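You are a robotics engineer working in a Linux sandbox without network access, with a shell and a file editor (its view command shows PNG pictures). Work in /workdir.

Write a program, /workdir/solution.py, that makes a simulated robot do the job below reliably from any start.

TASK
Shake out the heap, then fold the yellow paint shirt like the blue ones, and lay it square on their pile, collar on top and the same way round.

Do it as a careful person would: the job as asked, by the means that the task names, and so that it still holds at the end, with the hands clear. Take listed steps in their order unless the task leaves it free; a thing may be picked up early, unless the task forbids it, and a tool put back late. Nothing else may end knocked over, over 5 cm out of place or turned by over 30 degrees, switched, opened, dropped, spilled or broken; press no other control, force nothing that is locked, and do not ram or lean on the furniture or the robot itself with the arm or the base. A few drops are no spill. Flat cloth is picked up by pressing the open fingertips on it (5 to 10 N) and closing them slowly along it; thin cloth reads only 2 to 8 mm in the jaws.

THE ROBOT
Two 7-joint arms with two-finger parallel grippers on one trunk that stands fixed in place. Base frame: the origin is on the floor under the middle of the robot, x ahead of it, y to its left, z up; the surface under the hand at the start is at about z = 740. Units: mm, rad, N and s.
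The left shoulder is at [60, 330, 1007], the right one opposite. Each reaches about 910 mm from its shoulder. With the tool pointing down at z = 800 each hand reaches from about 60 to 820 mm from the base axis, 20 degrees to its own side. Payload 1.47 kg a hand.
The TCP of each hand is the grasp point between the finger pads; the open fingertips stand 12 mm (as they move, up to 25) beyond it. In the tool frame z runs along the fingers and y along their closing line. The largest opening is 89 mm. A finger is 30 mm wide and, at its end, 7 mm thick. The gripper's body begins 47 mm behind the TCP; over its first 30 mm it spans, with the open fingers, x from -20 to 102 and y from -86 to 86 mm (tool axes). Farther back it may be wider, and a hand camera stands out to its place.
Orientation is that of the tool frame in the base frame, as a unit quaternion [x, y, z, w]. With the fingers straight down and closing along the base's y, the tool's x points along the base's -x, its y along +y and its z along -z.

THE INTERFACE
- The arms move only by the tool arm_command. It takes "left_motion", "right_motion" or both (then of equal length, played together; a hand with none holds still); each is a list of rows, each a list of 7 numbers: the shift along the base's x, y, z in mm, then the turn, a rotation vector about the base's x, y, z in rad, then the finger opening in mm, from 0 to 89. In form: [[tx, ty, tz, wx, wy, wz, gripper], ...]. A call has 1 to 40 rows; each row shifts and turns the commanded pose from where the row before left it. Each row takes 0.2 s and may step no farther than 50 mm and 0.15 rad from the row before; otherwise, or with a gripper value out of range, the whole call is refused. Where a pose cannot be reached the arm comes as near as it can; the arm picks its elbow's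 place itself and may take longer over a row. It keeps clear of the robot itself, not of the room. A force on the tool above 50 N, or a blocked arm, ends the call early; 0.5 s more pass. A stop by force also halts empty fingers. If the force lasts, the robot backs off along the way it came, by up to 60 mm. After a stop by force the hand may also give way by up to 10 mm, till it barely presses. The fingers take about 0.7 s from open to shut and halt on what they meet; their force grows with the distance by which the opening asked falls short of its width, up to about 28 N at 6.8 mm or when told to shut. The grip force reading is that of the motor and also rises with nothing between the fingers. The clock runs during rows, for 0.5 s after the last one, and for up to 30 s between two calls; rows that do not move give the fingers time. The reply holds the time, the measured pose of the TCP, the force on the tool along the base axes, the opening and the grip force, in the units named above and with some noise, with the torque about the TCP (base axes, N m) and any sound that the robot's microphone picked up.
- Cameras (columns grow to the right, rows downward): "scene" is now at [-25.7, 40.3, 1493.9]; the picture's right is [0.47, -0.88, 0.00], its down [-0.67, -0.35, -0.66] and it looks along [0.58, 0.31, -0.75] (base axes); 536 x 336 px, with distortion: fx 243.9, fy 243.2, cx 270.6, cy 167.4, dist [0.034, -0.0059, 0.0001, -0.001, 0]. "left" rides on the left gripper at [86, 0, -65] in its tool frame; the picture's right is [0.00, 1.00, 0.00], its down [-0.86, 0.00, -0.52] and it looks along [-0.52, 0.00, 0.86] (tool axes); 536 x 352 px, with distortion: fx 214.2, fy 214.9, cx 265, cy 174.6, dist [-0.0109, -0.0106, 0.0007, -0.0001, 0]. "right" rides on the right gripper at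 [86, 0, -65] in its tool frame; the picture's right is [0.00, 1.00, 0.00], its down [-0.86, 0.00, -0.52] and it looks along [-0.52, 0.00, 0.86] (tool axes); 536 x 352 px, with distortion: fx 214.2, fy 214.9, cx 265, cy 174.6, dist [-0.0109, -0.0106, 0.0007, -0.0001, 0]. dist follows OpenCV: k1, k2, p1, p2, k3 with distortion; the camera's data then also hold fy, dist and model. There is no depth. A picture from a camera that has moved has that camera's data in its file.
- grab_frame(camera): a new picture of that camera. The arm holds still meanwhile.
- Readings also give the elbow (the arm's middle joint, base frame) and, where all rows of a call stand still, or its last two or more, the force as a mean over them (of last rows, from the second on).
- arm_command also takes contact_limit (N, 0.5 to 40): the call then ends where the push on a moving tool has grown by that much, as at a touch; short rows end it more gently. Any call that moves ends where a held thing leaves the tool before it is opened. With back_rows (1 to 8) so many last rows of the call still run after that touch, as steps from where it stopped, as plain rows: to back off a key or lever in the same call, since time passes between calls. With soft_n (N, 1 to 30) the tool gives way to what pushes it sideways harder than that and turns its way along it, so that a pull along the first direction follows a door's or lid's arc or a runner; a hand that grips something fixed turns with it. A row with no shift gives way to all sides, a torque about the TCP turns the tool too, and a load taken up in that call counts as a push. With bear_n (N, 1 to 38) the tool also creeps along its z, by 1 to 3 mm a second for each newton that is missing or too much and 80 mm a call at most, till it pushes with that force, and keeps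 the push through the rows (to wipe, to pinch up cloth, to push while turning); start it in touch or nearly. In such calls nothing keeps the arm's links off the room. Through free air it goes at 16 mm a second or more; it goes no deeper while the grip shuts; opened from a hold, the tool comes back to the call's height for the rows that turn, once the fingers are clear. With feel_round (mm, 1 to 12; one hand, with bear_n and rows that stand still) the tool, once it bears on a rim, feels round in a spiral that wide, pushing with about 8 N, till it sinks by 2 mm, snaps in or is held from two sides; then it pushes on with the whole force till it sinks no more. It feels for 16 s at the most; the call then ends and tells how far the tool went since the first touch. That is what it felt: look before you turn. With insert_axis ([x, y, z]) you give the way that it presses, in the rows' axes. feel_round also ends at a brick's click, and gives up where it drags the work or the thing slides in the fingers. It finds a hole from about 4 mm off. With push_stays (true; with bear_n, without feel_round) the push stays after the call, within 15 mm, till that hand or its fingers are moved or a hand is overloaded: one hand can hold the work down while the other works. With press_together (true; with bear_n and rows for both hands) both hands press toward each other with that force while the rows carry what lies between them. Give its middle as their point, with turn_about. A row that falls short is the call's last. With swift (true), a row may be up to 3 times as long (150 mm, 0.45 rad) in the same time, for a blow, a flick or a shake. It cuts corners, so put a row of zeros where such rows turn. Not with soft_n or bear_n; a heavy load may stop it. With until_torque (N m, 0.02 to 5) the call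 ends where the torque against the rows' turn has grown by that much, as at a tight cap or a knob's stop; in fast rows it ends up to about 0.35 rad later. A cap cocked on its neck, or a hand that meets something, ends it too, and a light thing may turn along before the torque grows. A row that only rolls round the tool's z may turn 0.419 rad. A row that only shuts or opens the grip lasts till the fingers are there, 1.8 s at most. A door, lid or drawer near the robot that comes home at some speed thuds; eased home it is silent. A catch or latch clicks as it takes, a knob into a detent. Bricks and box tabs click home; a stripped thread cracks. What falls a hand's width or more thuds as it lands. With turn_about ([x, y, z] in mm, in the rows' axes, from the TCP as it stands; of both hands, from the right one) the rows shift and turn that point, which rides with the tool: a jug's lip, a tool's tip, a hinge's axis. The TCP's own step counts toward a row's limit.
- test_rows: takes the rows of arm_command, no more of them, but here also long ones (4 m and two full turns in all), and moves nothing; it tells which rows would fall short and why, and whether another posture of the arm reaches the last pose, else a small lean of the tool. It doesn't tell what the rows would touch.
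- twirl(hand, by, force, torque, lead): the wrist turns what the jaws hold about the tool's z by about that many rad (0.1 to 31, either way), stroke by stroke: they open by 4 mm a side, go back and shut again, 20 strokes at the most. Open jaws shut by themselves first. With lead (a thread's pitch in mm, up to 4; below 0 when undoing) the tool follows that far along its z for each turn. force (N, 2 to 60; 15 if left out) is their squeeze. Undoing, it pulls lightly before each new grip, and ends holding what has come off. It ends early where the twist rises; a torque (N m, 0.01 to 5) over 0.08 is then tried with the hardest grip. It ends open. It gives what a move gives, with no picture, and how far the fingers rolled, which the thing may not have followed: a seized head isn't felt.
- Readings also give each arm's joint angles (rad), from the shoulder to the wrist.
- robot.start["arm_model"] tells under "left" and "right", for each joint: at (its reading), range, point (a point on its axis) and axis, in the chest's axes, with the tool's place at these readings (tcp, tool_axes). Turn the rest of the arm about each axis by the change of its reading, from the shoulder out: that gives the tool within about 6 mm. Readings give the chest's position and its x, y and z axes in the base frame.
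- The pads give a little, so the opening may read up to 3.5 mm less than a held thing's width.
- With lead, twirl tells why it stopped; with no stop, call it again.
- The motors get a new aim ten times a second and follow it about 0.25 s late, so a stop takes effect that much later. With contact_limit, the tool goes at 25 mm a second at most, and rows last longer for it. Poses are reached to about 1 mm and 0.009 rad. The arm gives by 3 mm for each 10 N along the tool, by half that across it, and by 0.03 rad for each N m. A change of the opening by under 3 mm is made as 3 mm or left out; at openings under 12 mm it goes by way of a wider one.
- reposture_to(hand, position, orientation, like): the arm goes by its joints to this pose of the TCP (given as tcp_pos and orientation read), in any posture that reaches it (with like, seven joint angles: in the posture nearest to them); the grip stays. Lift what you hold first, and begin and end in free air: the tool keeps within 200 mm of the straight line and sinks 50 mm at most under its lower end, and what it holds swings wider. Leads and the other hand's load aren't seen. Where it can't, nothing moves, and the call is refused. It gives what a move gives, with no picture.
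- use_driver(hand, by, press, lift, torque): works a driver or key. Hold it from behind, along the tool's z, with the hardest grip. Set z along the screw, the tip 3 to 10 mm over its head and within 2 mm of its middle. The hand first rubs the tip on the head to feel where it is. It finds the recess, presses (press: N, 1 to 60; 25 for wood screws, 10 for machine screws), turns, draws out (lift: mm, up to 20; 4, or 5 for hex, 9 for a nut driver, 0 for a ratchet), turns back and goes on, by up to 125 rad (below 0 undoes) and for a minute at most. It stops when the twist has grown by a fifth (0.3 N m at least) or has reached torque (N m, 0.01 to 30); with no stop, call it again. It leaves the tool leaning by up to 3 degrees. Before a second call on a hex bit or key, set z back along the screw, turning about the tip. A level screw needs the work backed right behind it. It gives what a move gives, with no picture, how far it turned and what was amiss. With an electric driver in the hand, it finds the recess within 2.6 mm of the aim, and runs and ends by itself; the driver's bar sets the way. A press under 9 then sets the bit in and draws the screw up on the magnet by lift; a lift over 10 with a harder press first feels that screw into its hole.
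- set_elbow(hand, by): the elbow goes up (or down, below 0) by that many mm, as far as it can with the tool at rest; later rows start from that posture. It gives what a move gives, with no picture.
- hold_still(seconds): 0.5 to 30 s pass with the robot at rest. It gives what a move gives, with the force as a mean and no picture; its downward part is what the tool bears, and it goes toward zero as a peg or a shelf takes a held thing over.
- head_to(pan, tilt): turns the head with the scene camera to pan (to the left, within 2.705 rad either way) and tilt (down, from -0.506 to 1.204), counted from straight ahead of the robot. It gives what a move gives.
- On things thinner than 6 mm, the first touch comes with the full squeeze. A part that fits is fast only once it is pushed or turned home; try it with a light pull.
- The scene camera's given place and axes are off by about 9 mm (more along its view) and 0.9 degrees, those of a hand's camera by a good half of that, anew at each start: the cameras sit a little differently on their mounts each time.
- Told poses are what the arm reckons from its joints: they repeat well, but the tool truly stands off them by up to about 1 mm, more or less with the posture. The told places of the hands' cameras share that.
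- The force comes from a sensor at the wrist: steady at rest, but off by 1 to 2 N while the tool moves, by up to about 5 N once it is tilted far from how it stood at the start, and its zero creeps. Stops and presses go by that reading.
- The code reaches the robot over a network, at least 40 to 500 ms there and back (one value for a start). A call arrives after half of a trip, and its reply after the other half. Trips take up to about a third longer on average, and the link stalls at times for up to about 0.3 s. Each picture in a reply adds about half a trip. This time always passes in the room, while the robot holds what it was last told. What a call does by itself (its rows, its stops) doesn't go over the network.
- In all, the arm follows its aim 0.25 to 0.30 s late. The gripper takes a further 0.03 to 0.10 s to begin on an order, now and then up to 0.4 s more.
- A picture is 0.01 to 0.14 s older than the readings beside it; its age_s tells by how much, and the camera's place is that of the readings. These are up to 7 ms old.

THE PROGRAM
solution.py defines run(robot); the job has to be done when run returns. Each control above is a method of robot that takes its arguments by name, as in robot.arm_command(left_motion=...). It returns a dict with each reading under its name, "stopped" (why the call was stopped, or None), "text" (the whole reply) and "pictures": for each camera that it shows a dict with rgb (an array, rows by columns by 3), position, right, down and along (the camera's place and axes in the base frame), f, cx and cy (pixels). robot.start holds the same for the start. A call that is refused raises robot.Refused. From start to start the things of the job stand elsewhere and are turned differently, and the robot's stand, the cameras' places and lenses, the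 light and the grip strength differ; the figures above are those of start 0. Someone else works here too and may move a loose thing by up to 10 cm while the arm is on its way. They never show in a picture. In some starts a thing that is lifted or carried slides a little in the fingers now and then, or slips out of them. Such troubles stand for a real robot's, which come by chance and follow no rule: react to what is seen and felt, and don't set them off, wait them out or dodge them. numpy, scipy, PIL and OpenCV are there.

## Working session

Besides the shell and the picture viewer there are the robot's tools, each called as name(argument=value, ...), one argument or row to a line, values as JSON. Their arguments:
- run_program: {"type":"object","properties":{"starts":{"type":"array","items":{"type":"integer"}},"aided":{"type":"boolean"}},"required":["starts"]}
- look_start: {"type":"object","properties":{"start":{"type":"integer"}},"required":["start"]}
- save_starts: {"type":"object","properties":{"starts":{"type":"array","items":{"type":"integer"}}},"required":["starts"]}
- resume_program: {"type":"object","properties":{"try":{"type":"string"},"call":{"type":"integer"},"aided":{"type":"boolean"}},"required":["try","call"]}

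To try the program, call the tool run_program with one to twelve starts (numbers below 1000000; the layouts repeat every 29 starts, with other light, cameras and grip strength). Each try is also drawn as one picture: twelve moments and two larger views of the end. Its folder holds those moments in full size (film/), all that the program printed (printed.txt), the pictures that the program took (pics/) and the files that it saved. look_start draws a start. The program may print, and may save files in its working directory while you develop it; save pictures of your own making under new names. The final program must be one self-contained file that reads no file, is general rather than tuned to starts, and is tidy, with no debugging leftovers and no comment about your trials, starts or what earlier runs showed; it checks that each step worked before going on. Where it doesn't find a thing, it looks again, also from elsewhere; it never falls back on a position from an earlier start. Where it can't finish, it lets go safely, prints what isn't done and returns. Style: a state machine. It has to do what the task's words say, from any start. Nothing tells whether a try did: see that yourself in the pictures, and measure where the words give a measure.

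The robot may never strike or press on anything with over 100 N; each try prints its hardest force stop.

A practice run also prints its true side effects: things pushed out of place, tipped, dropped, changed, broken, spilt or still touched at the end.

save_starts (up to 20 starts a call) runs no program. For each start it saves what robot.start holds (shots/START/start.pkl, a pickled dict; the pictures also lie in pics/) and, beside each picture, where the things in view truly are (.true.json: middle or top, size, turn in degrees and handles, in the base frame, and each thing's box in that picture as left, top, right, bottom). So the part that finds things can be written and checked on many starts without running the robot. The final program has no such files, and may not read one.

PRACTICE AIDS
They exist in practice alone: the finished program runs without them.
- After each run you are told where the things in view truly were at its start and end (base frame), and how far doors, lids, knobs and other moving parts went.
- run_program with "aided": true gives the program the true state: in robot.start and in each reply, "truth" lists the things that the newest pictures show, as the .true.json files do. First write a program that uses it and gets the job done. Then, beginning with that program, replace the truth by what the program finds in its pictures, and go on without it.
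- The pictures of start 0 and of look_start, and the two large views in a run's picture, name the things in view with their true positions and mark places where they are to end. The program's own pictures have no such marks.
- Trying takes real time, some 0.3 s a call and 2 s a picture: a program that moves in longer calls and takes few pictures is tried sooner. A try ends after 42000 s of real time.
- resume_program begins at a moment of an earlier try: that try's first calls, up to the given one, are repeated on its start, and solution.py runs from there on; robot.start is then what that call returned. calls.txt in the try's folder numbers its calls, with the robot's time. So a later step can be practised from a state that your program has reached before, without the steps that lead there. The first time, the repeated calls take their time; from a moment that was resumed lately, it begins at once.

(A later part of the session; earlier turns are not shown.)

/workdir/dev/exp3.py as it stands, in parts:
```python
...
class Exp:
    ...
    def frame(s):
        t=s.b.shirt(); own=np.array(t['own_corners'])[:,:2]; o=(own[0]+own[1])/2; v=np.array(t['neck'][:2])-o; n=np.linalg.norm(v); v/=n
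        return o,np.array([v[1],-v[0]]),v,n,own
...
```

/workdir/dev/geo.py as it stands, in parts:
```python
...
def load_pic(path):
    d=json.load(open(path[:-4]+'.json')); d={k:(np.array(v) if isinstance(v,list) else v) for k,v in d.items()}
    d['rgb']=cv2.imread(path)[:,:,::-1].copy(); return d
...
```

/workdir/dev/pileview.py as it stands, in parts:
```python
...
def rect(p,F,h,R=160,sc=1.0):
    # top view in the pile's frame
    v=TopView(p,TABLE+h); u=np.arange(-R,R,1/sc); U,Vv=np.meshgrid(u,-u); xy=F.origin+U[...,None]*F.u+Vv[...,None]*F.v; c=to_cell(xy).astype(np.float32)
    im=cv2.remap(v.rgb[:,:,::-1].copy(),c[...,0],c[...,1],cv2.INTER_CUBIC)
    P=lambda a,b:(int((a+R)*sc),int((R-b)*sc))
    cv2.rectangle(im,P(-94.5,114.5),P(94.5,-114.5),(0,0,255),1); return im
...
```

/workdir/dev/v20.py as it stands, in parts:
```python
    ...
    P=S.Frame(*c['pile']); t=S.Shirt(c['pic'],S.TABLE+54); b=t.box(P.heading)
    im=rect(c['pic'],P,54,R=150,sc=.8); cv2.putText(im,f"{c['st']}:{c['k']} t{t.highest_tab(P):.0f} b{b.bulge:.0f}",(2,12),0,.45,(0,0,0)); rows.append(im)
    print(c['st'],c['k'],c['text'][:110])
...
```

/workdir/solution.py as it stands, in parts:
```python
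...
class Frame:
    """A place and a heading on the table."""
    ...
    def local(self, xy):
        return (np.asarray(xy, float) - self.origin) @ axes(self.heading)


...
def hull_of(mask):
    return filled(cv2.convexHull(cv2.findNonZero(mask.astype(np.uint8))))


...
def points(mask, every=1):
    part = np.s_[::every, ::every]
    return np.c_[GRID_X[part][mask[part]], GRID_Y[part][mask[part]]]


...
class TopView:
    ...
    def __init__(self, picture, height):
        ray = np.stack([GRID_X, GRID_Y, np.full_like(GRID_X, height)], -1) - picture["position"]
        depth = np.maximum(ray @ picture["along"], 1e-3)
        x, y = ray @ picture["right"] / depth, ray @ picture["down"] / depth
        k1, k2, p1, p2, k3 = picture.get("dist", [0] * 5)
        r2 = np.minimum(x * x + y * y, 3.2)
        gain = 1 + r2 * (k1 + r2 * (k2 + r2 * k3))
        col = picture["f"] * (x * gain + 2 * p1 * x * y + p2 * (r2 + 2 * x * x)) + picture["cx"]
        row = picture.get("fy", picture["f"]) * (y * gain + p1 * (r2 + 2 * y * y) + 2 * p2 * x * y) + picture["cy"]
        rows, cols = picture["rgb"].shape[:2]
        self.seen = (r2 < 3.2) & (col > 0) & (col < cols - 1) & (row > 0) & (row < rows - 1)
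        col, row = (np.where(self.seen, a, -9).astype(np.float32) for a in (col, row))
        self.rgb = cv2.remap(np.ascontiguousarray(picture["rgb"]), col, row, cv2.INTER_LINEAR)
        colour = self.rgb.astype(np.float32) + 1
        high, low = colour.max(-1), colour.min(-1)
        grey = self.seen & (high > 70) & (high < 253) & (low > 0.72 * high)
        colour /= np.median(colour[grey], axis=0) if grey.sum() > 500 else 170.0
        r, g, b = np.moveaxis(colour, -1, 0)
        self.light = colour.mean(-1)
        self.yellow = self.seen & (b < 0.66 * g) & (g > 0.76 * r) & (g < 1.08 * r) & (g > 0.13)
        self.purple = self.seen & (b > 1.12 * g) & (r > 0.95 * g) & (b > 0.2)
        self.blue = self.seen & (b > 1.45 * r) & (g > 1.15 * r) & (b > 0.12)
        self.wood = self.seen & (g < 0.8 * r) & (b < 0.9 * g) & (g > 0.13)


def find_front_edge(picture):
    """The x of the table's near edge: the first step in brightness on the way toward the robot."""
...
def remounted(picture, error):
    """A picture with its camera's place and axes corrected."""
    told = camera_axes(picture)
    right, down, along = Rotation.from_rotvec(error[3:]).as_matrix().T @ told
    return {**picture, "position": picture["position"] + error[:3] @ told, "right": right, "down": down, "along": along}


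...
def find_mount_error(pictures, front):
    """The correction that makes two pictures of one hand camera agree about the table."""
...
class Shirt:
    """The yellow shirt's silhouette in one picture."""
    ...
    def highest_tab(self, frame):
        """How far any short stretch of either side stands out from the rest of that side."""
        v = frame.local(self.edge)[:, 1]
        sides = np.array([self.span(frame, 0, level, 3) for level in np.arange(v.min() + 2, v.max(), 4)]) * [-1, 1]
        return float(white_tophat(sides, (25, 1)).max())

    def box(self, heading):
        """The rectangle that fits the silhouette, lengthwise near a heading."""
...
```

```bash
cd /workdir/runs && for r in 016 019 020; do for d in ${r}_start*/; do echo -n "$(stat -c %y $d | cut -c9-16)/$(tail -1 $d/calls.txt | awk '{print int($2)}') "; done; echo; done; sed -n 44,64p 020_start263/calls.txt | cut -c1-200; ls 020_start263/pics | tail -12; cd ..; sed -n 425,744p solution.py
```

```text
30 08:18/945 30 04:27/155 30 04:27/154 30 08:02/945 30 04:28/157 30 04:33/163 30 07:43/736 30 04:29/161 30 04:28/166 30 08:10/960 30 05:37/367 30 07:16/702 
30 20:51/270 30 19:56/201 30 19:33/157 31 00:52/792 31 03:25/1148 30 19:37/161 30 23:56/673 31 01:22/776 30 19:50/195 30 20:29/230 30 20:40/271 30 19:53/193 
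31 06:15/216 31 09:34/803 31 06:05/197 31 05:45/166 31 11:53/1335 31 11:47/1141 31 11:33/1228 31 09:46/722 31 09:55/836 31 05:54/185 31 11:37/1303 31 10:46/1110 
44 141.6 s arm_command
45 143.8 s arm_command
46 146.5 s arm_command
47 149.6 s arm_command
48 153.2 s arm_command
49 154.8 s set_elbow
50 155.2 s grab_frame
51 157.7 s arm_command
52 159.9 s arm_command
53 162.7 s arm_command
54 169.3 s arm_command
55 171.6 s arm_command
56 175.4 s arm_command
57 175.8 s grab_frame
58 179.2 s arm_command
59 181.3 s arm_command
60 184.0 s arm_command
61 187.4 s arm_command
62 193.7 s arm_command
63 197.4 s arm_command
64 197.7 s grab_frame
036_left.json
036_left.png
049_left.json
049_left.png
060_left.json
060_left.png
070_left.json
070_left.png
078_left.json
078_left.png
087_left.json
087_left.png

# An open hand just above the cloth. Where sweep is not zero, the finger on that side stays put
# while the other one sweeps the cloth's edge up to it.
Grasp = namedtuple("Grasp", "pose sweep")


class Interrupted(Exception):
    """A step did not go as planned."""


class FellShort(Interrupted):
    """An arm could not follow its rows."""


def tool_turn(spin, lean):
    return Rotation.from_rotvec([lean[1], -lean[0], 0]) * Rotation.from_euler("z", spin) * Rotation.from_euler("x", np.pi)


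def bearing(hand, xy):
    return heading_of(np.asarray(xy)[:2] - SHOULDER[hand][:2])


def stretch(hand, tip, lean):
    tilt = length(lean)
    along = np.r_[np.sinc(tilt / np.pi) * np.asarray(lean), -np.cos(tilt)]
    wrist = np.asarray(tip) - (247 + TIP) * along - SHOULDER[hand]
    return float(np.hypot(length(wrist - (wrist @ along) * along) - 76, wrist @ along))


def least_lean(hand, tip, wanted=(0, 0), limit=EASY_STRETCH, toward=None):
    """The lean of the fingers nearest to a wanted one with which the arm reaches a point."""
    leans = [wanted + tilt * unit(toward or bearing(hand, tip)) for tilt in rad(np.arange(0, 80, 2))]
    return min(leans, key=lambda lean: max(stretch(hand, tip, lean), limit))


def far_limit(y):
    """How far ahead the right hand can hold cloth up at this y."""
    return SHOULDER[RIGHT][0] + np.sqrt(max(800 ** 2 - (y - SHOULDER[RIGHT][1]) ** 2, 300 ** 2))


class Pose:
    """A hand's fingertip point, the heading of its camera side, the lean of its fingers and their opening."""

    def __init__(self, hand, tip, spin, opening, lean=None):
        self.hand, self.tip, self.spin, self.opening = hand, np.array(tip, float), float(spin), float(opening)
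        self.lean = least_lean(hand, self.tip) if lean is None else np.array(lean, float)
        self.turn = tool_turn(self.spin, self.lean)
        self.tcp = self.tip - TIP * self.turn.as_matrix()[:, 2]
        self.height = self.tip[2] - TABLE

    def to(self, xy, height, spin=None, opening=None, lean=None):
        """This hand at another place; the height counts from the table."""
        return Pose(self.hand, [*xy[:2], TABLE + height], self.spin if spin is None else spin,
                    self.opening if opening is None else opening, lean)

    def shifted(self, x=0.0, y=0.0, z=0.0, opening=None):
        tip = self.tip + [x, y, z]
        lean = self.lean if stretch(self.hand, tip, self.lean) < FULL_STRETCH + 6 else None
        return Pose(self.hand, tip, self.spin, self.opening if opening is None else opening, lean)

    def toward(self, other, share):
        def mix(a, b):
            return a + (b - a) * share

        tip, spin, lean = mix(self.tip, other.tip), mix(self.spin, other.spin), mix(self.lean, other.lean)
        return Pose(self.hand, tip, spin, other.opening, lean)

    def row_to(self, other):
        return np.r_[other.tcp - self.tcp, (other.turn * self.turn.inv()).as_rotvec(), other.opening]

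    def balls(self):
        """Middles and radii of balls that enclose the hand."""
        finger = FINGER + [0, self.opening / 2, 0, 0]
        balls = np.vstack([BODY, finger, finger * [1, -1, 1, 1]])
        return self.tcp + self.turn.apply(balls[:, :3]), balls[:, 3]


def plan_grasp(hand, xy, ridge, inward=None, turn=0.0, least_tilt=0):
    """A pinch at a point that raises a fold along a heading, or None where the hand does not reach.

    With an inward direction it sweeps up the cloth's edge. The wrist is left room to turn the cloth afterwards.
    """
    if length(xy - SHOULDER[hand][:2]) < 178:
        return None
    outward = bearing(hand, xy)
    wanted = wrap(ridge, outward - turn / 2, np.pi)
    best, least = None, np.inf
    for share in (0, 0.25, 0.5, 0.75, 1):
        spin = wanted + share * wrap(outward - wanted, 0, np.pi)
        ahead, across = unit(wrap(spin, outward, np.pi)), unit(spin + np.pi / 2)
        sweep = np.zeros(2) if inward is None else across * (across @ inward)
        for tilt in rad(np.arange(least_tilt, 37, 3)):
            end = np.array([*(xy + min(12, 50 * tilt) * ahead), TABLE + 7 + 15 * np.sin(tilt)])
            start, effort = end - [*(sweep * GAPE / 2), 0], tilt + 0.4 * abs(spin - wanted)
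            if effort < least and all(stretch(hand, tip, tilt * ahead) <= FULL_STRETCH + 2 for tip in (start, end)):
                best, least = Grasp(Pose(hand, start, spin, GAPE, tilt * ahead), sweep), effort
    return best


def hands_clear(left, right):
    """Whether two poses keep the grippers apart and the arms uncrossed."""
    (left_middles, radii), (right_middles, _) = left.balls(), right.balls()
    gap = (cdist(left_middles, right_middles) - radii - radii[:, None]).min()
    line = np.degrees(wrap(heading_of(left.tip - right.tip), rad(90)))
    least_span = np.interp(line, [10, 40, 120, 170], [200, 170, 170, 225])
    return gap > 18 and -25 < line < 205 and length(left.tip - right.tip) > least_span


def raised(poses, height):
    """Poses higher up; a right hand that would rise under the left forearm leans out of its way."""
    poses = [pose.shifted(z=height) for pose in poses]
    apart = poses[0].tip - poses[-1].tip
    if length(apart) > 180 and abs(heading_of(apart)) < rad(35):
        poses[1] = poses[1].to(poses[1].tip, poses[1].height, lean=poses[1].lean + [0, rad(0.25) * height])
    return poses


class Pair:
    """Both hands side by side on one end of the folded cloth, leaning away from each other."""

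    def __init__(self, middle, across, half, inward, gape, cant):
        """Across heads from the right hand to the left; cant lowers the finger that sweeps."""
        self.half, self.grasps = half, []
        for hand, side, tilt in ((LEFT, 1, rad(-16)), (RIGHT, -1, rad(22))):
            height = 10 + 15 * abs(np.sin(tilt)) + gape / 2 * np.sin(cant)
            place = middle + side * half * unit(across) - inward * gape / 2
            lean = tilt * unit(across) + cant * inward
            self.grasps.append(Grasp(self.pose(hand, place, height, across, gape, lean), inward))

    @staticmethod
    def pose(hand, xy, height, across, opening, lean):
        """Any lean that the reach calls for is along y, which keeps the right wrist off the left shoulder."""
        tip = [*xy, TABLE + height]
        return Pose(hand, tip, wrap(across, rad(45)), opening, least_lean(hand, tip, lean, FULL_STRETCH, rad(90)))

    def at(self, middle, across, height, dodge=0.0):
        """The shut hands elsewhere; dodge leans the right wrist back, out from under the left forearm."""
        return [self.pose(hand, middle + side * self.half * unit(across), height, across, 0,
                          tilt * unit(across) + roll * unit(across + np.pi / 2))
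                for hand, side, tilt, roll in ((LEFT, 1, rad(-16), 0), (RIGHT, -1, rad(25), dodge))]


def hem_pair(frame, sides, grip):
    """Both hands on the hem of the strip, which lies between two values of u."""
    middle = frame.place(np.mean(sides), grip)
    return Pair(middle, frame.heading - np.pi / 2, max(np.ptp(sides) / 2 - 24, 58), frame.v, GAPE, rad(3))


class Arms:
    """Turns poses into rows, and keeps track of where the hands were sent."""

    def __init__(self, robot):
        self.robot, self.reading, self.pose = robot, robot.start, {}
        for hand, way in ((LEFT, 1), (RIGHT, -1)):
            wrist = way * self.reading[hand + "_joint angles"][6]
            self.measure(hand, bearing(hand, self.reading[hand + "_tcp_pos"]) + wrist, self.reading[hand + "_width"])

    def measure(self, hand, spin_near, opening):
        turn = Rotation.from_quat(self.reading[hand + "_orientation"])
        along = turn.as_matrix()[:, 2]
        lean = along[:2] / np.sinc(np.arccos(np.clip(-along[2], -1, 1)) / np.pi)
        spin = heading_of((Rotation.from_rotvec([-lean[1], lean[0], 0]) * turn).as_matrix()[:, 0])
        tip = np.array(self.reading[hand + "_tcp_pos"]) + TIP * along
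        self.pose[hand] = Pose(hand, tip, wrap(spin, spin_near), min(opening, 89), lean)

    def path_through(self, hands, stations):
        path = [{hand: self.pose[hand] for hand in hands}]
        for *poses, step in stations:
            start = path[-1]
            goal = {**start, **{p.hand: p for p in poses}}
            for count in range(1, 200):
                part = [{h: start[h].toward(goal[h], k / count) for h in hands} for k in range(count + 1)]
                rows = np.array([a[h].row_to(b[h]) for a, b in zip(part, part[1:]) for h in hands])
                shift, turn = (np.linalg.norm(rows[:, k:k + 3], axis=1).max() for k in (0, 3))
                if shift <= step and turn <= (0.38 if step > 48 else 0.14):
                    break
            path += part[1:]
        return path

    def move(self, *stations, **options):
        """Pass through stations, each a tuple of poses and, last, the longest step in mm on the way there."""
        hands = [hand for hand in HANDS if any(p.hand == hand for *poses, _ in stations for p in poses)]
        path = self.path_through(hands, stations)
        if any(step > 48 for *_, step in stations):
            options["swift"] = True
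        for first in range(0, len(path) - 1, 40):
            part = path[first:first + 41]
            motions = {h + "_motion": [a[h].row_to(b[h]).tolist() for a, b in zip(part, part[1:])] for h in hands}
            try:
                self.reading = self.robot.arm_command(**motions, **options)
            except self.robot.Refused as refusal:
                raise Interrupted(refusal) from refusal
            stopped = self.reading["stopped"]
            astray = max(length(part[-1][hand].tcp - self.reading[hand + "_tcp_pos"]) for hand in hands)
            for hand in hands:
                goal = self.pose[hand] = part[-1][hand]
                cut_short = (stopped or astray > 40) and goal.opening > 10
                if stopped or astray > 15 or length(motions[hand + "_motion"][-1][:3]) < 25:
                    self.measure(hand, goal.spin, self.reading[hand + "_width"] if cut_short else goal.opening)
            if stopped and "contact_limit" in options:
                return
            if stopped:
                raise Interrupted(stopped)
            if astray > 40:
                raise FellShort(f"a hand stayed {astray:.0f} mm short of its place")

    def raise_elbows(self):
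        """Bring back up any elbow that has swung out to the side."""
        for hand in HANDS:
            sunk = ELBOW_HEIGHT - self.reading[hand + "_elbow"][2]
            if sunk > 50:
                try:
                    self.reading = self.robot.set_elbow(hand=hand, by=sunk)
                except self.robot.Refused:
                    continue
                self.measure(hand, self.pose[hand].spin, self.pose[hand].opening)

    def holds(self, hand):
        return self.pose[hand].opening < 10 and 0.8 < self.reading[hand + "_width"] < 25

    def require_hold(self, *hands):
        for hand in hands:
            if not self.holds(hand):
                raise Interrupted(f"the cloth is not in the {hand} hand")

    def pinch(self, *grasps, feel=False):
        """Press the open fingertips on the cloth and close them slowly along it; feel for its height where unsure."""
        def above(height):
            return raised([grasp.pose for grasp in grasps], height)

        if feel:
            self.move((*above(200), 110), (*above(140), 40))
            self.move((*above(0), 20), contact_limit=3)
        else:
            self.move((*above(100), 110), (*above(32), 70))
            self.move((*above(0), 17), contact_limit=12)
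            if any(self.pose[grasp.pose.hand].height > grasp.pose.height + 20 for grasp in grasps):
                raise Interrupted("the fingers met something above the table")
        start = [self.pose[grasp.pose.hand] for grasp in grasps]
        stations = [(*start, 48)] * 4
        for share in (0.75, 0.52, 0.32, 0, 0):
            nudge = 0.3 * (len(stations) % 2)  # a row that only shuts the grip would last much longer
            stations.append((*[p.shifted(*(g.sweep * (p.opening * (1 - share) - 4) / 2 + nudge), opening=p.opening * share)
                               for p, g in zip(start, grasps)], 48))
        self.move(*stations, bear_n=7)
        for pose in start:
            self.pose[pose.hand] = self.pose[pose.hand].shifted(z=-3)
        self.require_hold(*[pose.hand for pose in start])

    def letting_go(self):
        """The stations that open the shut hands and lift both clear."""
        opened = [p.shifted(opening=30) for p in self.pose.values() if p.opening < 10]
        low = [p for p in self.pose.values() if p.height < 170]
        lifted = [p.shifted(z=40, opening=44) for p in low]
        clear = [p.shifted(y=-70 * (p.hand == RIGHT), z=130, opening=44) for p in low]
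        return [(*opened, 48)] * (2 if opened else 0) + [(*lifted, 48), (*clear, 100)] * bool(low)

    def line_of_hands(self):
        apart = self.pose[LEFT].tip - self.pose[RIGHT].tip
        return wrap(heading_of(apart), rad(90)), length(apart)


class Table:
    """What is known of the table: its front edge, the pile, and the things on either side of the free part."""

    def __init__(self, front):
        self.front, self.pile = front, None
        self.basket_side, self.woodwork_side = -1000.0, 2000.0
        self.spread_from = self.fold_from = None

    def update(self, picture):
        self.pile = find_pile(picture) or self.pile
        self.basket_side = find_basket_side(picture, self.front) or self.basket_side
        self.woodwork_side = find_woodwork_side(picture, self.front) or self.woodwork_side
        if self.pile:
            pile_side = max(self.pile.place(FOLDED / 2 * [u, v])[1] for u in (-1, 1) for v in (-1, 1))
            self.spread_from = max(pile_side + 72, self.basket_side + 40, 150)
            self.fold_from = max(pile_side + 60, self.basket_side + 92, 198)

    def spot(self, ahead, along):
        """A place on the free part."""
        return np.array([self.front + ahead, self.spread_from + along])

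    def steepest(self, xy, span, margin):
        """The greatest heading at which a span from a place ends a margin short of the woodwork."""
        return np.arcsin(np.clip((self.woodwork_side - margin - xy[1]) / span, 0.5, 1))

    def has_room(self, grasp, pile_margin=10):
        """Whether the fingers stand on the table and the hand keeps clear of all on it."""
        if not grasp:
            return False
        for pose in grasp.pose.shifted(z=-9), grasp.pose.shifted(*grasp.sweep * GAPE / 2, -9, opening=0):
            middles, radii = pose.balls()
            x, y, height = (middles - [0, 0, TABLE]).T
            beyond = ([*(np.abs(self.pile.local(middles[:, :2])) - FOLDED / 2 - pile_margin).T, height - PILE_HEIGHT - 2],
                      [self.front + 335 - x, y - self.basket_side - 8, height - BASKET_HEIGHT - 2],
                      [self.woodwork_side - 10 - y, height - WOODWORK_HEIGHT])
            if any((np.linalg.norm(np.maximum(gaps, 0), axis=0) < radii).any() for gaps in beyond):
                return False
            if not self.front - 22 < x[height < 20].min() < self.front + 560:
                return False
        return True

    def has_room_for(self, pair):
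        """The balls round the fingers are generous, so beside the pile they may overlap it a little."""
        return all(self.has_room(grasp, -12) for grasp in pair.grasps)

    def first_with_room(self, grasps):
        return next(filter(self.has_room, grasps), None)


def shaking(poses, times):
    up, down = (*poses, 120), (*[p.shifted(z=-100) for p in poses], 120)
    return [up] + [down, down, up, up] * times


def flap_stations(pair, side, reach, line):
    """Stations that carry a side over its fold line; reach is how far from the middle each hand holds it."""
    stations = []
    for share in (0.2, 0.4, 0.6, 0.8, 1):
```

```bash
cd /workdir/dev && ls | tr '\n' ' '; echo; cat replay.py; grep -n "#DEV" main.py | cut -c1-200
```

```text
__pycache__ a.py a.txt b.txt big.py cal.py chk.py ctx.py dbg.py devlog.py dry.py dry2.py dry3.py eg.pkl eg.py eg2.py ends.py endv.py exp10.py exp11.py exp12.py exp13.py exp3.py exp4.py exp5.py exp6.py exp7.py exp8.py exp9.py face.py fin.py fit.py fittest.py flapstat.py flatv.py gates.py geo.py hang.py hv.py kin.py l18.py lays.py lib.py m_left_0.png m_left_12.png m_left_24.png m_right_0.png m_right_12.png m_right_24.png m_scene_0.png m_scene_12.png m_scene_24.png main.py mont.py one.py pertest.py pick.py pileview.py pl2.py pl3.py pleat.py post.py r19.pkl r19.py r20.pkl r20.py redo.py rej.py rejv.py replay.py room.py sh.py short.py shv.py sides.py slip.py sol016.py sol019.py sol020.py st.pkl st.py st2.py st3.py stagev.py stereo.py strip.py synth.py tab.py tops.py trail.py tv.py v.png v1.png v19.py v2.png v20.py variants.py vis.py why.py why2.py 
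"""Replays the decisions of an unaided try on its recorded pictures. usage: RUN start [from to]"""
import sys,glob,pickle,importlib; sys.path[:0]=['/workdir/dev']
import numpy as np,cv2
from scipy.spatial.transform import Rotation as Rot
from geo import load_pic
import devlog
class End(Exception): pass
class Echo:
    class Refused(Exception): pass
    def __init__(s,st,pics):
        s.start=pickle.load(open(f'/workdir/shots/{st%29}/start.pkl','rb')); s.start['pictures']['left']=pics[0]; s.pics=pics; s.k=0
        s.r={k:v for k,v in s.start.items()}; s.r.update(stopped=None,text='',left_elbow=[0,0,1290],right_elbow=[0,0,1290])
    def arm_command(s,left_motion=None,right_motion=None,**kw):
        for h,m in (('left',left_motion),('right',right_motion)):
            if m is None: continue
            p=np.array(s.r[h+'_tcp_pos'],float); R=Rot.from_quat(s.r[h+'_orientation'])
            for row in m: p=p+row[:3]; R=Rot.from_rotvec(row[3:6])*R
            s.r[h+'_tcp_pos']=p.tolist(); s.r[h+'_orientation']=R.as_quat().tolist(); s.r[h+'_width']=max(4,m[-1][6])
        return dict(s.r)
    def grab_frame(s,camera):
        s.k+=1
        if s.k>=len(s.pics): raise End
        return {'pictures':{camera:s.pics[s.k]}}
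def replay(run,st,mod='exp9'):
    S=importlib.import_module(mod)
    pics=[load_pic(f) for f in sorted(glob.glob(f'/workdir/runs/{run}_start{st}/pics/*left.png'))]
    E=Echo(st,pics); J=S.Job(E); log=[]
    def note(*a,shirt=None,frame=None,scene=False):
        if not log or log[-1]['k']!=E.k: log.append(dict(k=E.k,notes=[],states=[],grasps=[]))
        e=log[-1]
        if shirt is not None: e.update(shirt=shirt,frame=frame,pic=J.picture,lays=[l.__name__ for l in J.lays])
        if len(a)==1 and ' ' not in a[0]:
            if a[0]!='assess': e['states'].append(a[0])
        elif a[0]!='span': e['notes'].append(a)
    S.note=note; S.print=lambda *a:None; pinch=J.arms.pinch
    def p2(*g,**k): log[-1]['grasps']=[(x.pose.hand,x.pose.tip[:2]+x.sweep*23) for x in g]; return pinch(*g,**k)
    J.arms.pinch=p2
    try: J.run()
    except End: pass
    return S,J,log
def tile(S,e,sc=.62):
    sh=e['shirt']; rgb=sh.view.rgb; sh.view.rgb=rgb.copy()
    for h,xy in e['grasps']: cv2.circle(sh.view.rgb,tuple(np.round(S.to_cell(xy)).astype(int).tolist()),6,(255,0,0) if h=='left' else (0,160,0),-1)
    im=devlog.draw(vars(S),sh,e['frame'],None,crop=(180,780,120,850)); sh.view.rgb=rgb
    im=cv2.resize(im,None,fx=sc,fy=sc,interpolation=cv2.INTER_AREA)
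    t=[n[0] for n in e['notes'] if n[0].startswith('score')]
    cv2.putText(im,f"{e['k']} {' '.join(x.replace('lay_by_','') for x in e['states'][:1])} {t[0][6:10] if t else ''} {sh.area/1000:.0f}k",(3,12),0,.42,(0,0,0),1,cv2.LINE_AA); return im
def montage(ims,n):
    ims=ims+[ims[0]*0]*(-len(ims)%n); cv2.imwrite('/workdir/dev/v.png',np.vstack([np.hstack(ims[i:i+n]) for i in range(0,len(ims),n)]))
if __name__=='__main__':
    S,J,log=replay(sys.argv[1],int(sys.argv[2]),{'016':'exp9'}.get(sys.argv[1],'main'))
    a,b=(map(int,sys.argv[3:5]) if len(sys.argv)>3 else (0,99))
    ab=dict(shake_out='O',shake='',lay_by_ends='e',lay_by_side='s',fold_far_side='F',fold_in_half='',stack='H',inspect='P',start_over='!',pick_up='u',give_up='X')
    print(sys.argv[2],''.join(ab.get(x,'?') for e in log for x in e['states']))
    montage([tile(S,e) for e in log if 'shirt' in e and a<=e['k']<=b],7)
19:V = dict()  #DEV
20:note = lambda *a, **k: None  #DEV
621:            if astray > 8 and not stopped or "out of reach" in self.reading["text"]: note("astray %.0f" % astray, [l[:150] for l in self.reading["text"].split("\n") if "out of reach" in l])  #DEV
644:                note("elbow", hand, round(sunk), self.reading[hand + "_elbow"], self.reading[hand + "_joint angles"], self.reading["text"][:150].replace("\n", " "))  #DEV
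783:            note(state.__name__)  #DEV
787:                note("interrupted", reason)  #DEV
840:                note("table", {k: np.round(getattr(v, "origin", v)).tolist() for k, v in vars(self.table).items()})  #DEV
855:        note("score %.2f area %.0f print %.0f heading %.0f" % (score, shirt.area, area(shirt.ink), np.degrees(self.frame.heading)), "FLAT" * bool(flat), shirt=shirt, frame=self.frame)  #DEV
856:        if self.lays.count(self.lay_by_side) < V.get("flips", 0): flat = False  #DEV
861:        if self.arms.reading["clock"] > V.get("limit", 1e9): return self.give_up  #DEV
906:        note("shares", np.round(shares, 2), "near", np.round(near))  #DEV
1034:        note("span", self.arms.line_of_hands()[1], scene=True)  #DEV
1087:        note("sag", int(sag)); note("grip", int(self.grip[0]))  #DEV
1130:        note("strip %.0f x %.0f bulge %.0f fill %.2f" % box[1:], np.round([shirt.span(box.frame, 0, v) for v in (30, 120, 210, 300, 370)]).tolist(), shirt=shirt)  #DEV
1157:        note("parcel %.0f x %.0f bulge %.0f fill %.2f" % box[1:], box.frame.origin.round(), "%.0f" % np.degrees(box.frame.heading), "pile", pile.origin.round(), "%.0f" % np.degrees(pile.heading),
1174:        note("hanging", scene=True)  #DEV
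1178:        note("laid", scene=True)  #DEV
1191:        note("stacked %.0f x %.0f bulge %.0f fill %.2f" % box[1:], "edges", np.r_[outline.min(0) + FOLDED / 2, outline.max(0) - FOLDED / 2].round(), "askew %.0f blue %.0f ink %.0f" % (askew, blue
1197:        note("verdict", square and neat and face_up and blue_showing < 3500)  #DEV
1198:        if V.get("again"): return self.start_over  #DEV
1207:        if self.arms.reading["clock"] > V.get("limit", 1e9): return self.give_up  #DEV
1249:    import sys; sys.path.insert(0, "/workdir/dev"); import devlog  #DEV
1250:    robot = devlog.attach(robot, globals())  #DEV
1252:    devlog.finish()  #DEV
```

```bash
cd /workdir/dev && cat kin.py; echo -----; sed -n 1,70p dry.py; echo -----; cat devlog.py; echo ----; cat strip.py; cd ../runs; for r in 006 007 008 009 010 011 017 018; do echo $r $(ls -d ${r}_start*/ | sed 's/.*start//; s/\///' | tr '\n' ' '); done
```

```text
import numpy as np, pickle
from scipy.spatial.transform import Rotation as Rot
def rodr(a,t):
    K=np.array([[0,-a[2],a[1]],[a[2],0,-a[0]],[-a[1],a[0],0]]); return np.eye(3)+np.sin(t)*K+(1-np.cos(t))*K@K
class Arm:
    def __init__(s,m,chest=(0,0,1007.)):
        s.at=np.array(m['at']); s.rng=np.array(m['range']); s.pt=np.array(m['point'])+chest
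        s.ax=np.array(m['axis']); s.ax/=np.linalg.norm(s.ax,axis=1)[:,None]
        s.tcp=np.array(m['tcp'])+chest; s.R0=Rot.from_matrix(np.array(m['tool_axes']).T).as_matrix()
    def fk(s,q):
        R=np.eye(3); t=np.zeros(3); P=[];A=[]
        for i in range(7):
            P.append(R@s.pt[i]+t); A.append(R@s.ax[i])
            Q=rodr(s.ax[i],q[i]-s.at[i]); t=R@(s.pt[i]-Q@s.pt[i])+t; R=R@Q
        return R@s.tcp+t,R@s.R0,np.array(P),np.array(A)
    def ik(s,q,p,R,n=30):
        q=np.array(q,float)
        for _ in range(n):
            t,Q,P,A=s.fk(q)
            e=np.r_[(p-t)/300,Rot.from_matrix(R@Q.T).as_rotvec()]
            if np.abs(e).max()<1e-3: break
            J=np.vstack([np.cross(A,t-P).T/300,A.T])
            for _ in range(3):
                d=J.T@np.linalg.solve(J@J.T+2e-3*np.eye(6),e)
                hit=((q+d<s.rng[:,0])&(q<=s.rng[:,0]+1e-6))|((q+d>s.rng[:,1])&(q>=s.rng[:,1]-1e-6))
                if not hit.any(): break
                J[:,hit]=0
            d*=min(1,0.3/max(np.abs(d).max(),1e-9))
            q=np.clip(q+d,s.rng[:,0],s.rng[:,1])
        t,Q,P,A=s.fk(q)
        return q,np.linalg.norm(p-t),np.linalg.norm(Rot.from_matrix(R@Q.T).as_rotvec())
def tool(yaw,tilt=0,roll=0):
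    """fingers down, leaned by tilt toward heading yaw; camera on the heading side; then roll about z"""
    return (Rot.from_euler('z',yaw)*Rot.from_euler('y',-tilt)*Rot.from_euler('x',np.pi)*Rot.from_euler('z',roll)).as_matrix()
def arms(s=0):
    d=pickle.load(open(f'/workdir/shots/{s}/start.pkl','rb'))
    return {h:Arm(d['arm_model'][h]) for h in('left','right')},d
if __name__=='__main__':
    A,d=arms()
    print(tool(0,0.3).round(2))
    for h,sg in(('right',-1),('left',1)):
        a=A[h]
        for z in (755,850,1000,1200,1400):
            out=[]
            for tilt in (0,20,35,50,70,90,110):
                ok=[]
                q=np.array([0,0,0,1.5,0,1.3,0.])
                for r in list(range(500,1050,10)):
                    q,e,w=a.ik(q,np.array([60+r,330*sg,z]),tool(0,np.radians(tilt)),60)
                    if e<1 and w<.01: ok.append(r)
                q=np.array([0,0,0,1.5,0,1.3,0.])
                for r in list(range(500,100,-10)):
                    q,e,w=a.ik(q,np.array([60+r,330*sg,z]),tool(0,np.radians(tilt)),60)
                    if e<1 and w<.01: ok.append(r)
                out.append((tilt,min(ok),max(ok)) if ok else (tilt,))
            print(h,z,out)
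-----
"""Dry run of single states on a kinematic stand-in, with recorded pictures."""
import sys,glob,json,time,pickle; sys.path[:0]=['/workdir/dev','/workdir']
import numpy as np
from scipy.spatial.transform import Rotation as Rot
from geo import load_pic
from kin import Arm
import solution as S
H=('left','right')
def cloud(a,q,g):
    p,R,P,A=a.fk(q); pts=[]
    for z,y,r in((17,g/2+3,9),(-10,g/2+8,15),(-40,g/2+16,18),(-62,g/2+24,18)):
        for sg in(-1,1):
            for x in(-6,6): pts.append((*(p+R@[x,sg*y,z]),r))
    for z in(-75,-105,-135):
        for y in(-22,22): pts.append((*(p+R@[0,y,z]),34))
    pts.append((*(p+R@[87,0,-66]),19)); pts.append((*(p+R@[62,0,-95]),10))
    for z in(-70,-105): pts.append((*(p+R@[-52,0,z]),20))
    for z in(-170,-210,-250): pts.append((*(p+R@[0,0,z]),46))
    for i,j,r in((3,4,50),(4,5,46),(5,6,50)):
        for t in np.linspace(0,1,5): pts.append((*(P[i]+(P[j]-P[i])*t),r))
    return np.array(pts)
def relax(a,q,h):
    t,Q,P,A=a.fk(q); J=np.vstack([np.cross(A,t-P).T/300,A.T]); n=np.linalg.svd(J)[2][-1]
    want=np.zeros(7); want[2]=(0 if h=='left' else 0.25)-q[2]; want[4]=-0.5*q[4]
    return q+np.clip(0.4*(n@want),-.08,.08)*n
class Fake:
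    class Refused(Exception): pass
    def __init__(s,start,pics):
        s.start=pickle.load(open(f'/workdir/shots/{start}/start.pkl','rb')); s.pics=pics; s.tag=''
        th=sum([json.load(open(f'/workdir/shots/{start}/pics/000_{c}.true.json'))['things'] for c in('scene','left','right')],[])
        P=max([t for t in th if 'folded' in t['name']],key=lambda t:t['centre'][2]); s.pile=S.Frame(P['centre'][:2],np.radians(P['yaw']+90))
        c=[t for t in th if 'yellow' in t['name']][0]['centre']; s.front=250+round((c[0]-525)/50)*50; s.dy=round((c[1]-420)/50)*50
        B=[t for t in th if 'basket' in t['name']]; s.basket=np.array(B[0]['centre'][:2] if B else [s.front+490,s.dy+15])
        s.a={h:Arm(s.start['arm_model'][h]) for h in H}; s.q={h:s.a[h].at.copy() for h in H}; s.clock=0; s.g={h:89 for h in H}; s.gap=1e9; s.j7={h:[9,-9] for h in H}; s.bad=[]
    def reply(s):
        r={'clock':round(s.clock,1),'stopped':None,'text':'','pictures':{}}
        for h in H:
            p,R,_,_=s.a[h].fk(s.q[h]); r[h+'_tcp_pos']=p.round(1).tolist(); r[h+'_orientation']=Rot.from_matrix(R).as_quat().tolist()
            r[h+'_wrist_force']=[0,0,0]; r[h+'_width']=max(4,s.g[h]); r[h+'_grip_force']=0; r[h+'_joint angles']=s.q[h].tolist(); r[h+'_elbow']=[0,0,1290]
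        return r
    def arm_command(s,left_motion=None,right_motion=None,**kw):
        M={h:m for h,m in zip(H,(left_motion,right_motion)) if m is not None}; n=len(list(M.values())[0]); assert n<=40 and all(len(m)==n for m in M.values())
        k=3 if kw.get('swift') else 1
        assert not(k==3 and kw.get('bear_n'))
        T={h:list(s.a[h].fk(s.q[h])[:2]) for h in M}; who=sys._getframe(2).f_code.co_name
        for i in range(n):
            for h in M:
                row=M[h][i]; assert np.linalg.norm(row[:3])<=50*k and np.linalg.norm(row[3:6])<=.15*k and 0<=row[6]<=89,row
                T[h][0]=T[h][0]+row[:3]; T[h][1]=Rot.from_rotvec(row[3:6]).as_matrix()@T[h][1]; q0=s.q[h]
                s.q[h],e,w=s.a[h].ik(relax(s.a[h],q0,h),*T[h]); s.g[h]=row[6]; P=s.a[h].fk(s.q[h])[2]
                s.j7[h]=[min(s.j7[h][0],s.q[h][6]),max(s.j7[h][1],s.q[h][6])]
                if e>3 or w>.03 or np.abs(s.q[h]-q0).max()>.4*k or P[3:,2].min()<810: s.bad.append(f"{who} {h} row{i}/{n} {T[h][0].round()} e{e:.0f} w{w:.2f} q{s.q[h].round(2)} jump{np.abs(s.q[h]-q0).max():.2f}")
            a,b=[cloud(s.a[h],s.q[h],s.g[h]) for h in H]
            for h,c in zip(H,(a,b)):
                t=c[:29]; own=(np.hypot(t[:,0]-60,t[:,1]-S.SHOULDER[h][1])-t[:,3]-75)[t[:,2]<1130]
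                if len(own) and own.min()<10: s.bad.append(f'{who} {h} near own base {own.min():.0f} row{i}/{n} q{s.q[h].round(2)}')
                low=t[16:]; low=low[low[:,2]-low[:,3]<S.TABLE+92]
                if s.basket is not None and len(low) and (np.abs(low[:,:2]-s.basket)<low[:,3:]+[155,135]).all(1).any(): s.bad.append(f'{who} {h} BASKET row{i}/{n}')
                if len(low) and (low[:,2]-low[:,3]).min()<S.TABLE+12: s.bad.append(f'{who} {h} TABLE row{i}/{n}')
                if s.pile is not None and len(low) and ((np.abs(s.pile.local(low[:,:2]))<low[:,3:]+[95,115]).all(1)&(low[:,2]-low[:,3]<S.TABLE+S.PILE_HEIGHT+6)).any(): s.bad.append(f'{who} {h} PILE row{i}/{n}')
            D=(np.linalg.norm(a[:,None,:3]-b[None,:,:3],axis=2)-a[:,None,3]-b[None,:,3]); d=D.min()
            if d<s.gap: ij=np.unravel_index(D.argmin(),D.shape); s.gap=d; s.where=f'{who}:{i}/{n}:L{ij[0]}R{ij[1]}'; s.at=[s.a[h].fk(s.q[h])[0].round() for h in H]
        s.clock+=n*.2+.8
        return s.reply()
    def grab_frame(s,camera):
        s.clock+=.35; return {'pictures':{camera:s.pics[0]}}
    def report(s,tag):
        print(tag,'clock %.0f gap %.0f(%s)'%(s.clock,s.gap,s.where),{h:np.round(s.j7[h],1).tolist() for h in H},s.at if s.gap<40 else '','bad',len(s.bad))
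        for b in s.bad[:1]+s.bad[1:][-1:]: print('      ',b)
        s.bad=[]; s.gap=1e9; s.clock=0; s.j7={h:[9,-9] for h in H}
-----
import json,time,sys,traceback,pickle
import numpy as np, cv2
S={}
def which_start(st):
    import os,re
    m=re.search(r'start(\d+)',os.getcwd()); return int(m.group(1)) if m else -1
def out(*a):
    with open('detail.txt','a') as f: print(*a,file=f)
def shirt_truth(r):
    for t in r.get('truth') or []:
        if 'yellow' in t['name']: return t
def draw(G,shirt,frame=None,truth=None,crop=(150,850,-230,800)):
    im=shirt.view.rgb[:,:,::-1].copy()
    cv2.drawContours(im,[G['contour'](shirt.mask)],-1,(0,0,255),1)
    if frame is not None: cv2.polylines(im,[np.round(G['to_cell'](frame.place(G['PATTERN']))*8).astype(np.int32)],True,(255,0,0),1,cv2.LINE_AA,3)
    if truth:
        for p in truth['own_corners']+[truth['neck']]: cv2.circle(im,tuple(np.round(G['to_cell'](p[:2])).astype(int).tolist()),2,(255,0,255),-1)
    (c0,r0),(c1,r1)=G['to_cell']([[crop[0],crop[2]],[crop[1],crop[3]]]).astype(int)
    return im[r0:r1,c0:c1][::-1,::-1].copy()
class Logged:
    def __init__(s,robot): s._r=robot; s.start=robot.start; s.Refused=robot.Refused; s.n=0; s.t0=time.time(); s.truth=shirt_truth(robot.start); s.clock=0
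    def __getattr__(s,name):
        f=getattr(s._r,name)
        def call(**kw):
            r=f(**kw); s.n+=1; s.truth=shirt_truth(r) or s.truth
            if 'clock' in r:
                s.clock=r['clock']; who=[h for h in('left','right') if h+'_motion' in kw]
                out(f"[{s.n}] {sys._getframe(2).f_code.co_name} real {time.time()-s.t0:.0f} clock {r['clock']} rows {len(kw[who[0]+'_motion']) if who else 0} {(r['stopped'] or '')[:60]}")
                for h in who: out('     ',h[0],r[h+'_tcp_pos'],'F',r[h+'_wrist_force'],'w',r[h+'_width'],r[h+'_grip_force'],'q',np.round(r[h+'_joint angles'],2).tolist())
                t=s.truth
                if t: out('      own',np.array(t['own_corners']).astype(int).tolist(),'neck',t['neck'],'open',t['lies_open'],'top',t['top_z'])
            return r
        return call
def attach(robot,G):
    r=Logged(robot); S.update(r=r,k=0,seq=[])
    try:
        import importlib,variants; importlib.reload(variants); variants.choose(which_start(robot.start),G['V'],robot)
    except ImportError: pass
    out('V',G['V'])
    def note(*a,shirt=None,frame=None,scene=False):
        if shirt is not None:
            S['k']+=1; cv2.imwrite(f"top_{S['k']:02d}.png",draw(G,shirt,frame,r.truth))
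            pickle.dump(r.truth,open(f"truth_{S['k']:02d}.pkl",'wb'))
        if scene and G['V'].get('scene',1): cv2.imwrite(f"scene_{r.n:03d}.png",r.grab_frame(camera='scene')['pictures']['scene']['rgb'][:,:,::-1])
        out('##',f"<{S['k']}>" if shirt is not None else '',*a)
        if len(a)==1 and ' ' not in a[0] and a[0]!='assess': S['seq'].append(a[0])
    G['note']=note
    return r
def finish(): print(' '.join(S['seq']))
----
s=[l for l in open('/workdir/dev/main.py') if not l.rstrip().endswith('#DEV')]
open('/workdir/solution.py','w').write(''.join(s)); print(len(s),'lines')
006 0 1 11 13 17 2 24 3 4 6 7 9
007 0 1 11 13 14 17 24 3 4 6 7 9
008 0 1 11 13 14 17 24 3 4 6 7 9
009 34 38 39 41 43 45 48 51 52 53 55 57
010 30 50 54 56 63 67 72 74 80 81 82 84
011 101 102 104 105 107 110 111 113 88 94 95 96
017 145 146 149 152 156 159 162 164 168 171 172 173
018 174 175 178 181 186 188 191 193 197 200 201 211
```

```bash
cd /workdir/dev && cat > v21.py <<'E'
import glob,pickle,numpy as np,cv2, main as S
from pileview import *
R=pickle.load(open('r20.pkl','rb')); ims=[]
st=287; P=S.Frame(*[c for c in R if c['st']==st][0]['pile'])
fs=sorted(glob.glob(f'/workdir/runs/020_start{st}/pics/*left.png')); Q=[load_pic(f) for f in fs]
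e=S.find_mount_error(Q[:2],S.find_front_edge(Q[1]))
pics=[(f'287:{k}',S.remounted(q,e),P) for k,q in enumerate(Q) if k>1 and np.linalg.norm(np.array(q['position'][:2])-P.origin)<130 and q['position'][2]<1240]
pics+=[(f"{c['st']}:{c['k']}",c['pic'],S.Frame(*c['pile'])) for c in R if (c['st'],c['k']) in ((274,17),(274,26),(274,50),(284,28),(283,8),(279,10))]
for name,p,P in pics:
    t=S.Shirt(p,S.TABLE+54); b=t.box(P.heading); o=P.local(t.edge)
    print(name,'%.0f x %.0f bulge %.0f fill %.3f'%b[1:],'tab %.0f'%t.highest_tab(P),'askew %.1f'%np.degrees(b.frame.heading-P.heading),'ink off %.0f'%b.frame.local(S.points(S.hull_of(t.ink)).mean(0))[0])
    im=rect(p,P,54,R=150,sc=1.0)
    for u,v in o: cv2.circle(im,(int(150+u),int(150-v)),1,(0,0,0),-1)
    cv2.putText(im,name,(2,12),0,.45,(0,0,0)); ims.append(im)
n=5; ims+=[ims[0]*0]*(-len(ims)%n); cv2.imwrite('v.png',np.vstack([np.hstack(ims[i:i+n]) for i in range(0,len(ims),n)]))
E
python v21.py; sed -n 383,420p ../solution.py
```

```text
287:36 185 x 227 bulge 9 fill 0.941 tab 11 askew 9.2 ink off 8
287:50 185 x 225 bulge 13 fill 0.903 tab 16 askew 2.4 ink off -0
274:17 174 x 233 bulge 6 fill 0.948 tab 10 askew -5.7 ink off 9
274:26 181 x 236 bulge 11 fill 0.930 tab 27 askew -3.8 ink off 21
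274:50 178 x 239 bulge 12 fill 0.942 tab 13 askew -2.0 ink off -3
279:10 181 x 237 bulge 12 fill 0.952 tab 13 askew -0.9 ink off 7
284:28 169 x 220 bulge 12 fill 0.888 tab 25 askew -5.3 ink off -1
283:8 194 x 223 bulge 7 fill 0.928 tab 13 askew -2.6 ink off -1
        return inner[np.argmin(np.linalg.norm(inner - xy, axis=1))]

    def span(self, frame, axis, at, band=12):
        """Where the silhouette begins and ends along one axis of a frame, at a value of the other."""
        uv = frame.local(self.edge)
        values = uv[np.abs(uv[:, 1 - axis] - at) < band, axis]
        return (values.min(), values.max()) if len(values) else (0.0, 0.0)

    def highest_tab(self, frame):
        """How far any short stretch of either side stands out from the rest of that side."""
        v = frame.local(self.edge)[:, 1]
        sides = np.array([self.span(frame, 0, level, 3) for level in np.arange(v.min() + 2, v.max(), 4)]) * [-1, 1]
        return float(white_tophat(sides, (25, 1)).max())

    def box(self, heading):
        """The rectangle that fits the silhouette, lengthwise near a heading."""
        frame = Frame(self.edge.mean(0), heading)
        for _ in range(3):
            v = frame.local(self.edge)[:, 1]
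            levels = np.linspace(v.min() + 30, v.max() - 55, 15)
            spans = np.array([self.span(frame, 0, level, 5) for level in levels])
            slope, shift = np.polyfit(levels, spans.mean(1), 1)
            frame = Frame(frame.place(shift, 0), frame.heading - np.arctan(slope))
        start = np.median([self.span(frame, 1, u, 5)[0] for u in range(-50, 51, 10)])
        frame = Frame(frame.place(0, start), frame.heading)
        u, v = frame.local(self.edge).T
        width = float(np.median(np.ptp(spans, axis=1)))
        bulge = max(np.abs(u).max() - width / 2, -v.min())
        return Box(frame, width, float(v.max()), float(bulge), self.area / max(width * v.max(), 1))


# ---------------------------------------------------------------- the arms

SHOULDER = {LEFT: np.array([60.0, 330.0, 1007.0]), RIGHT: np.array([60.0, -330.0, 1007.0])}
ELBOW_HEIGHT = 1290.0  # with the upper arm upright
TIP = 24.0  # the shut fingertips stand this far beyond the TCP
EASY_STRETCH, FULL_STRETCH = 618.0, 628.0  # from the shoulder to the wrist
GAPE = 46.0
```

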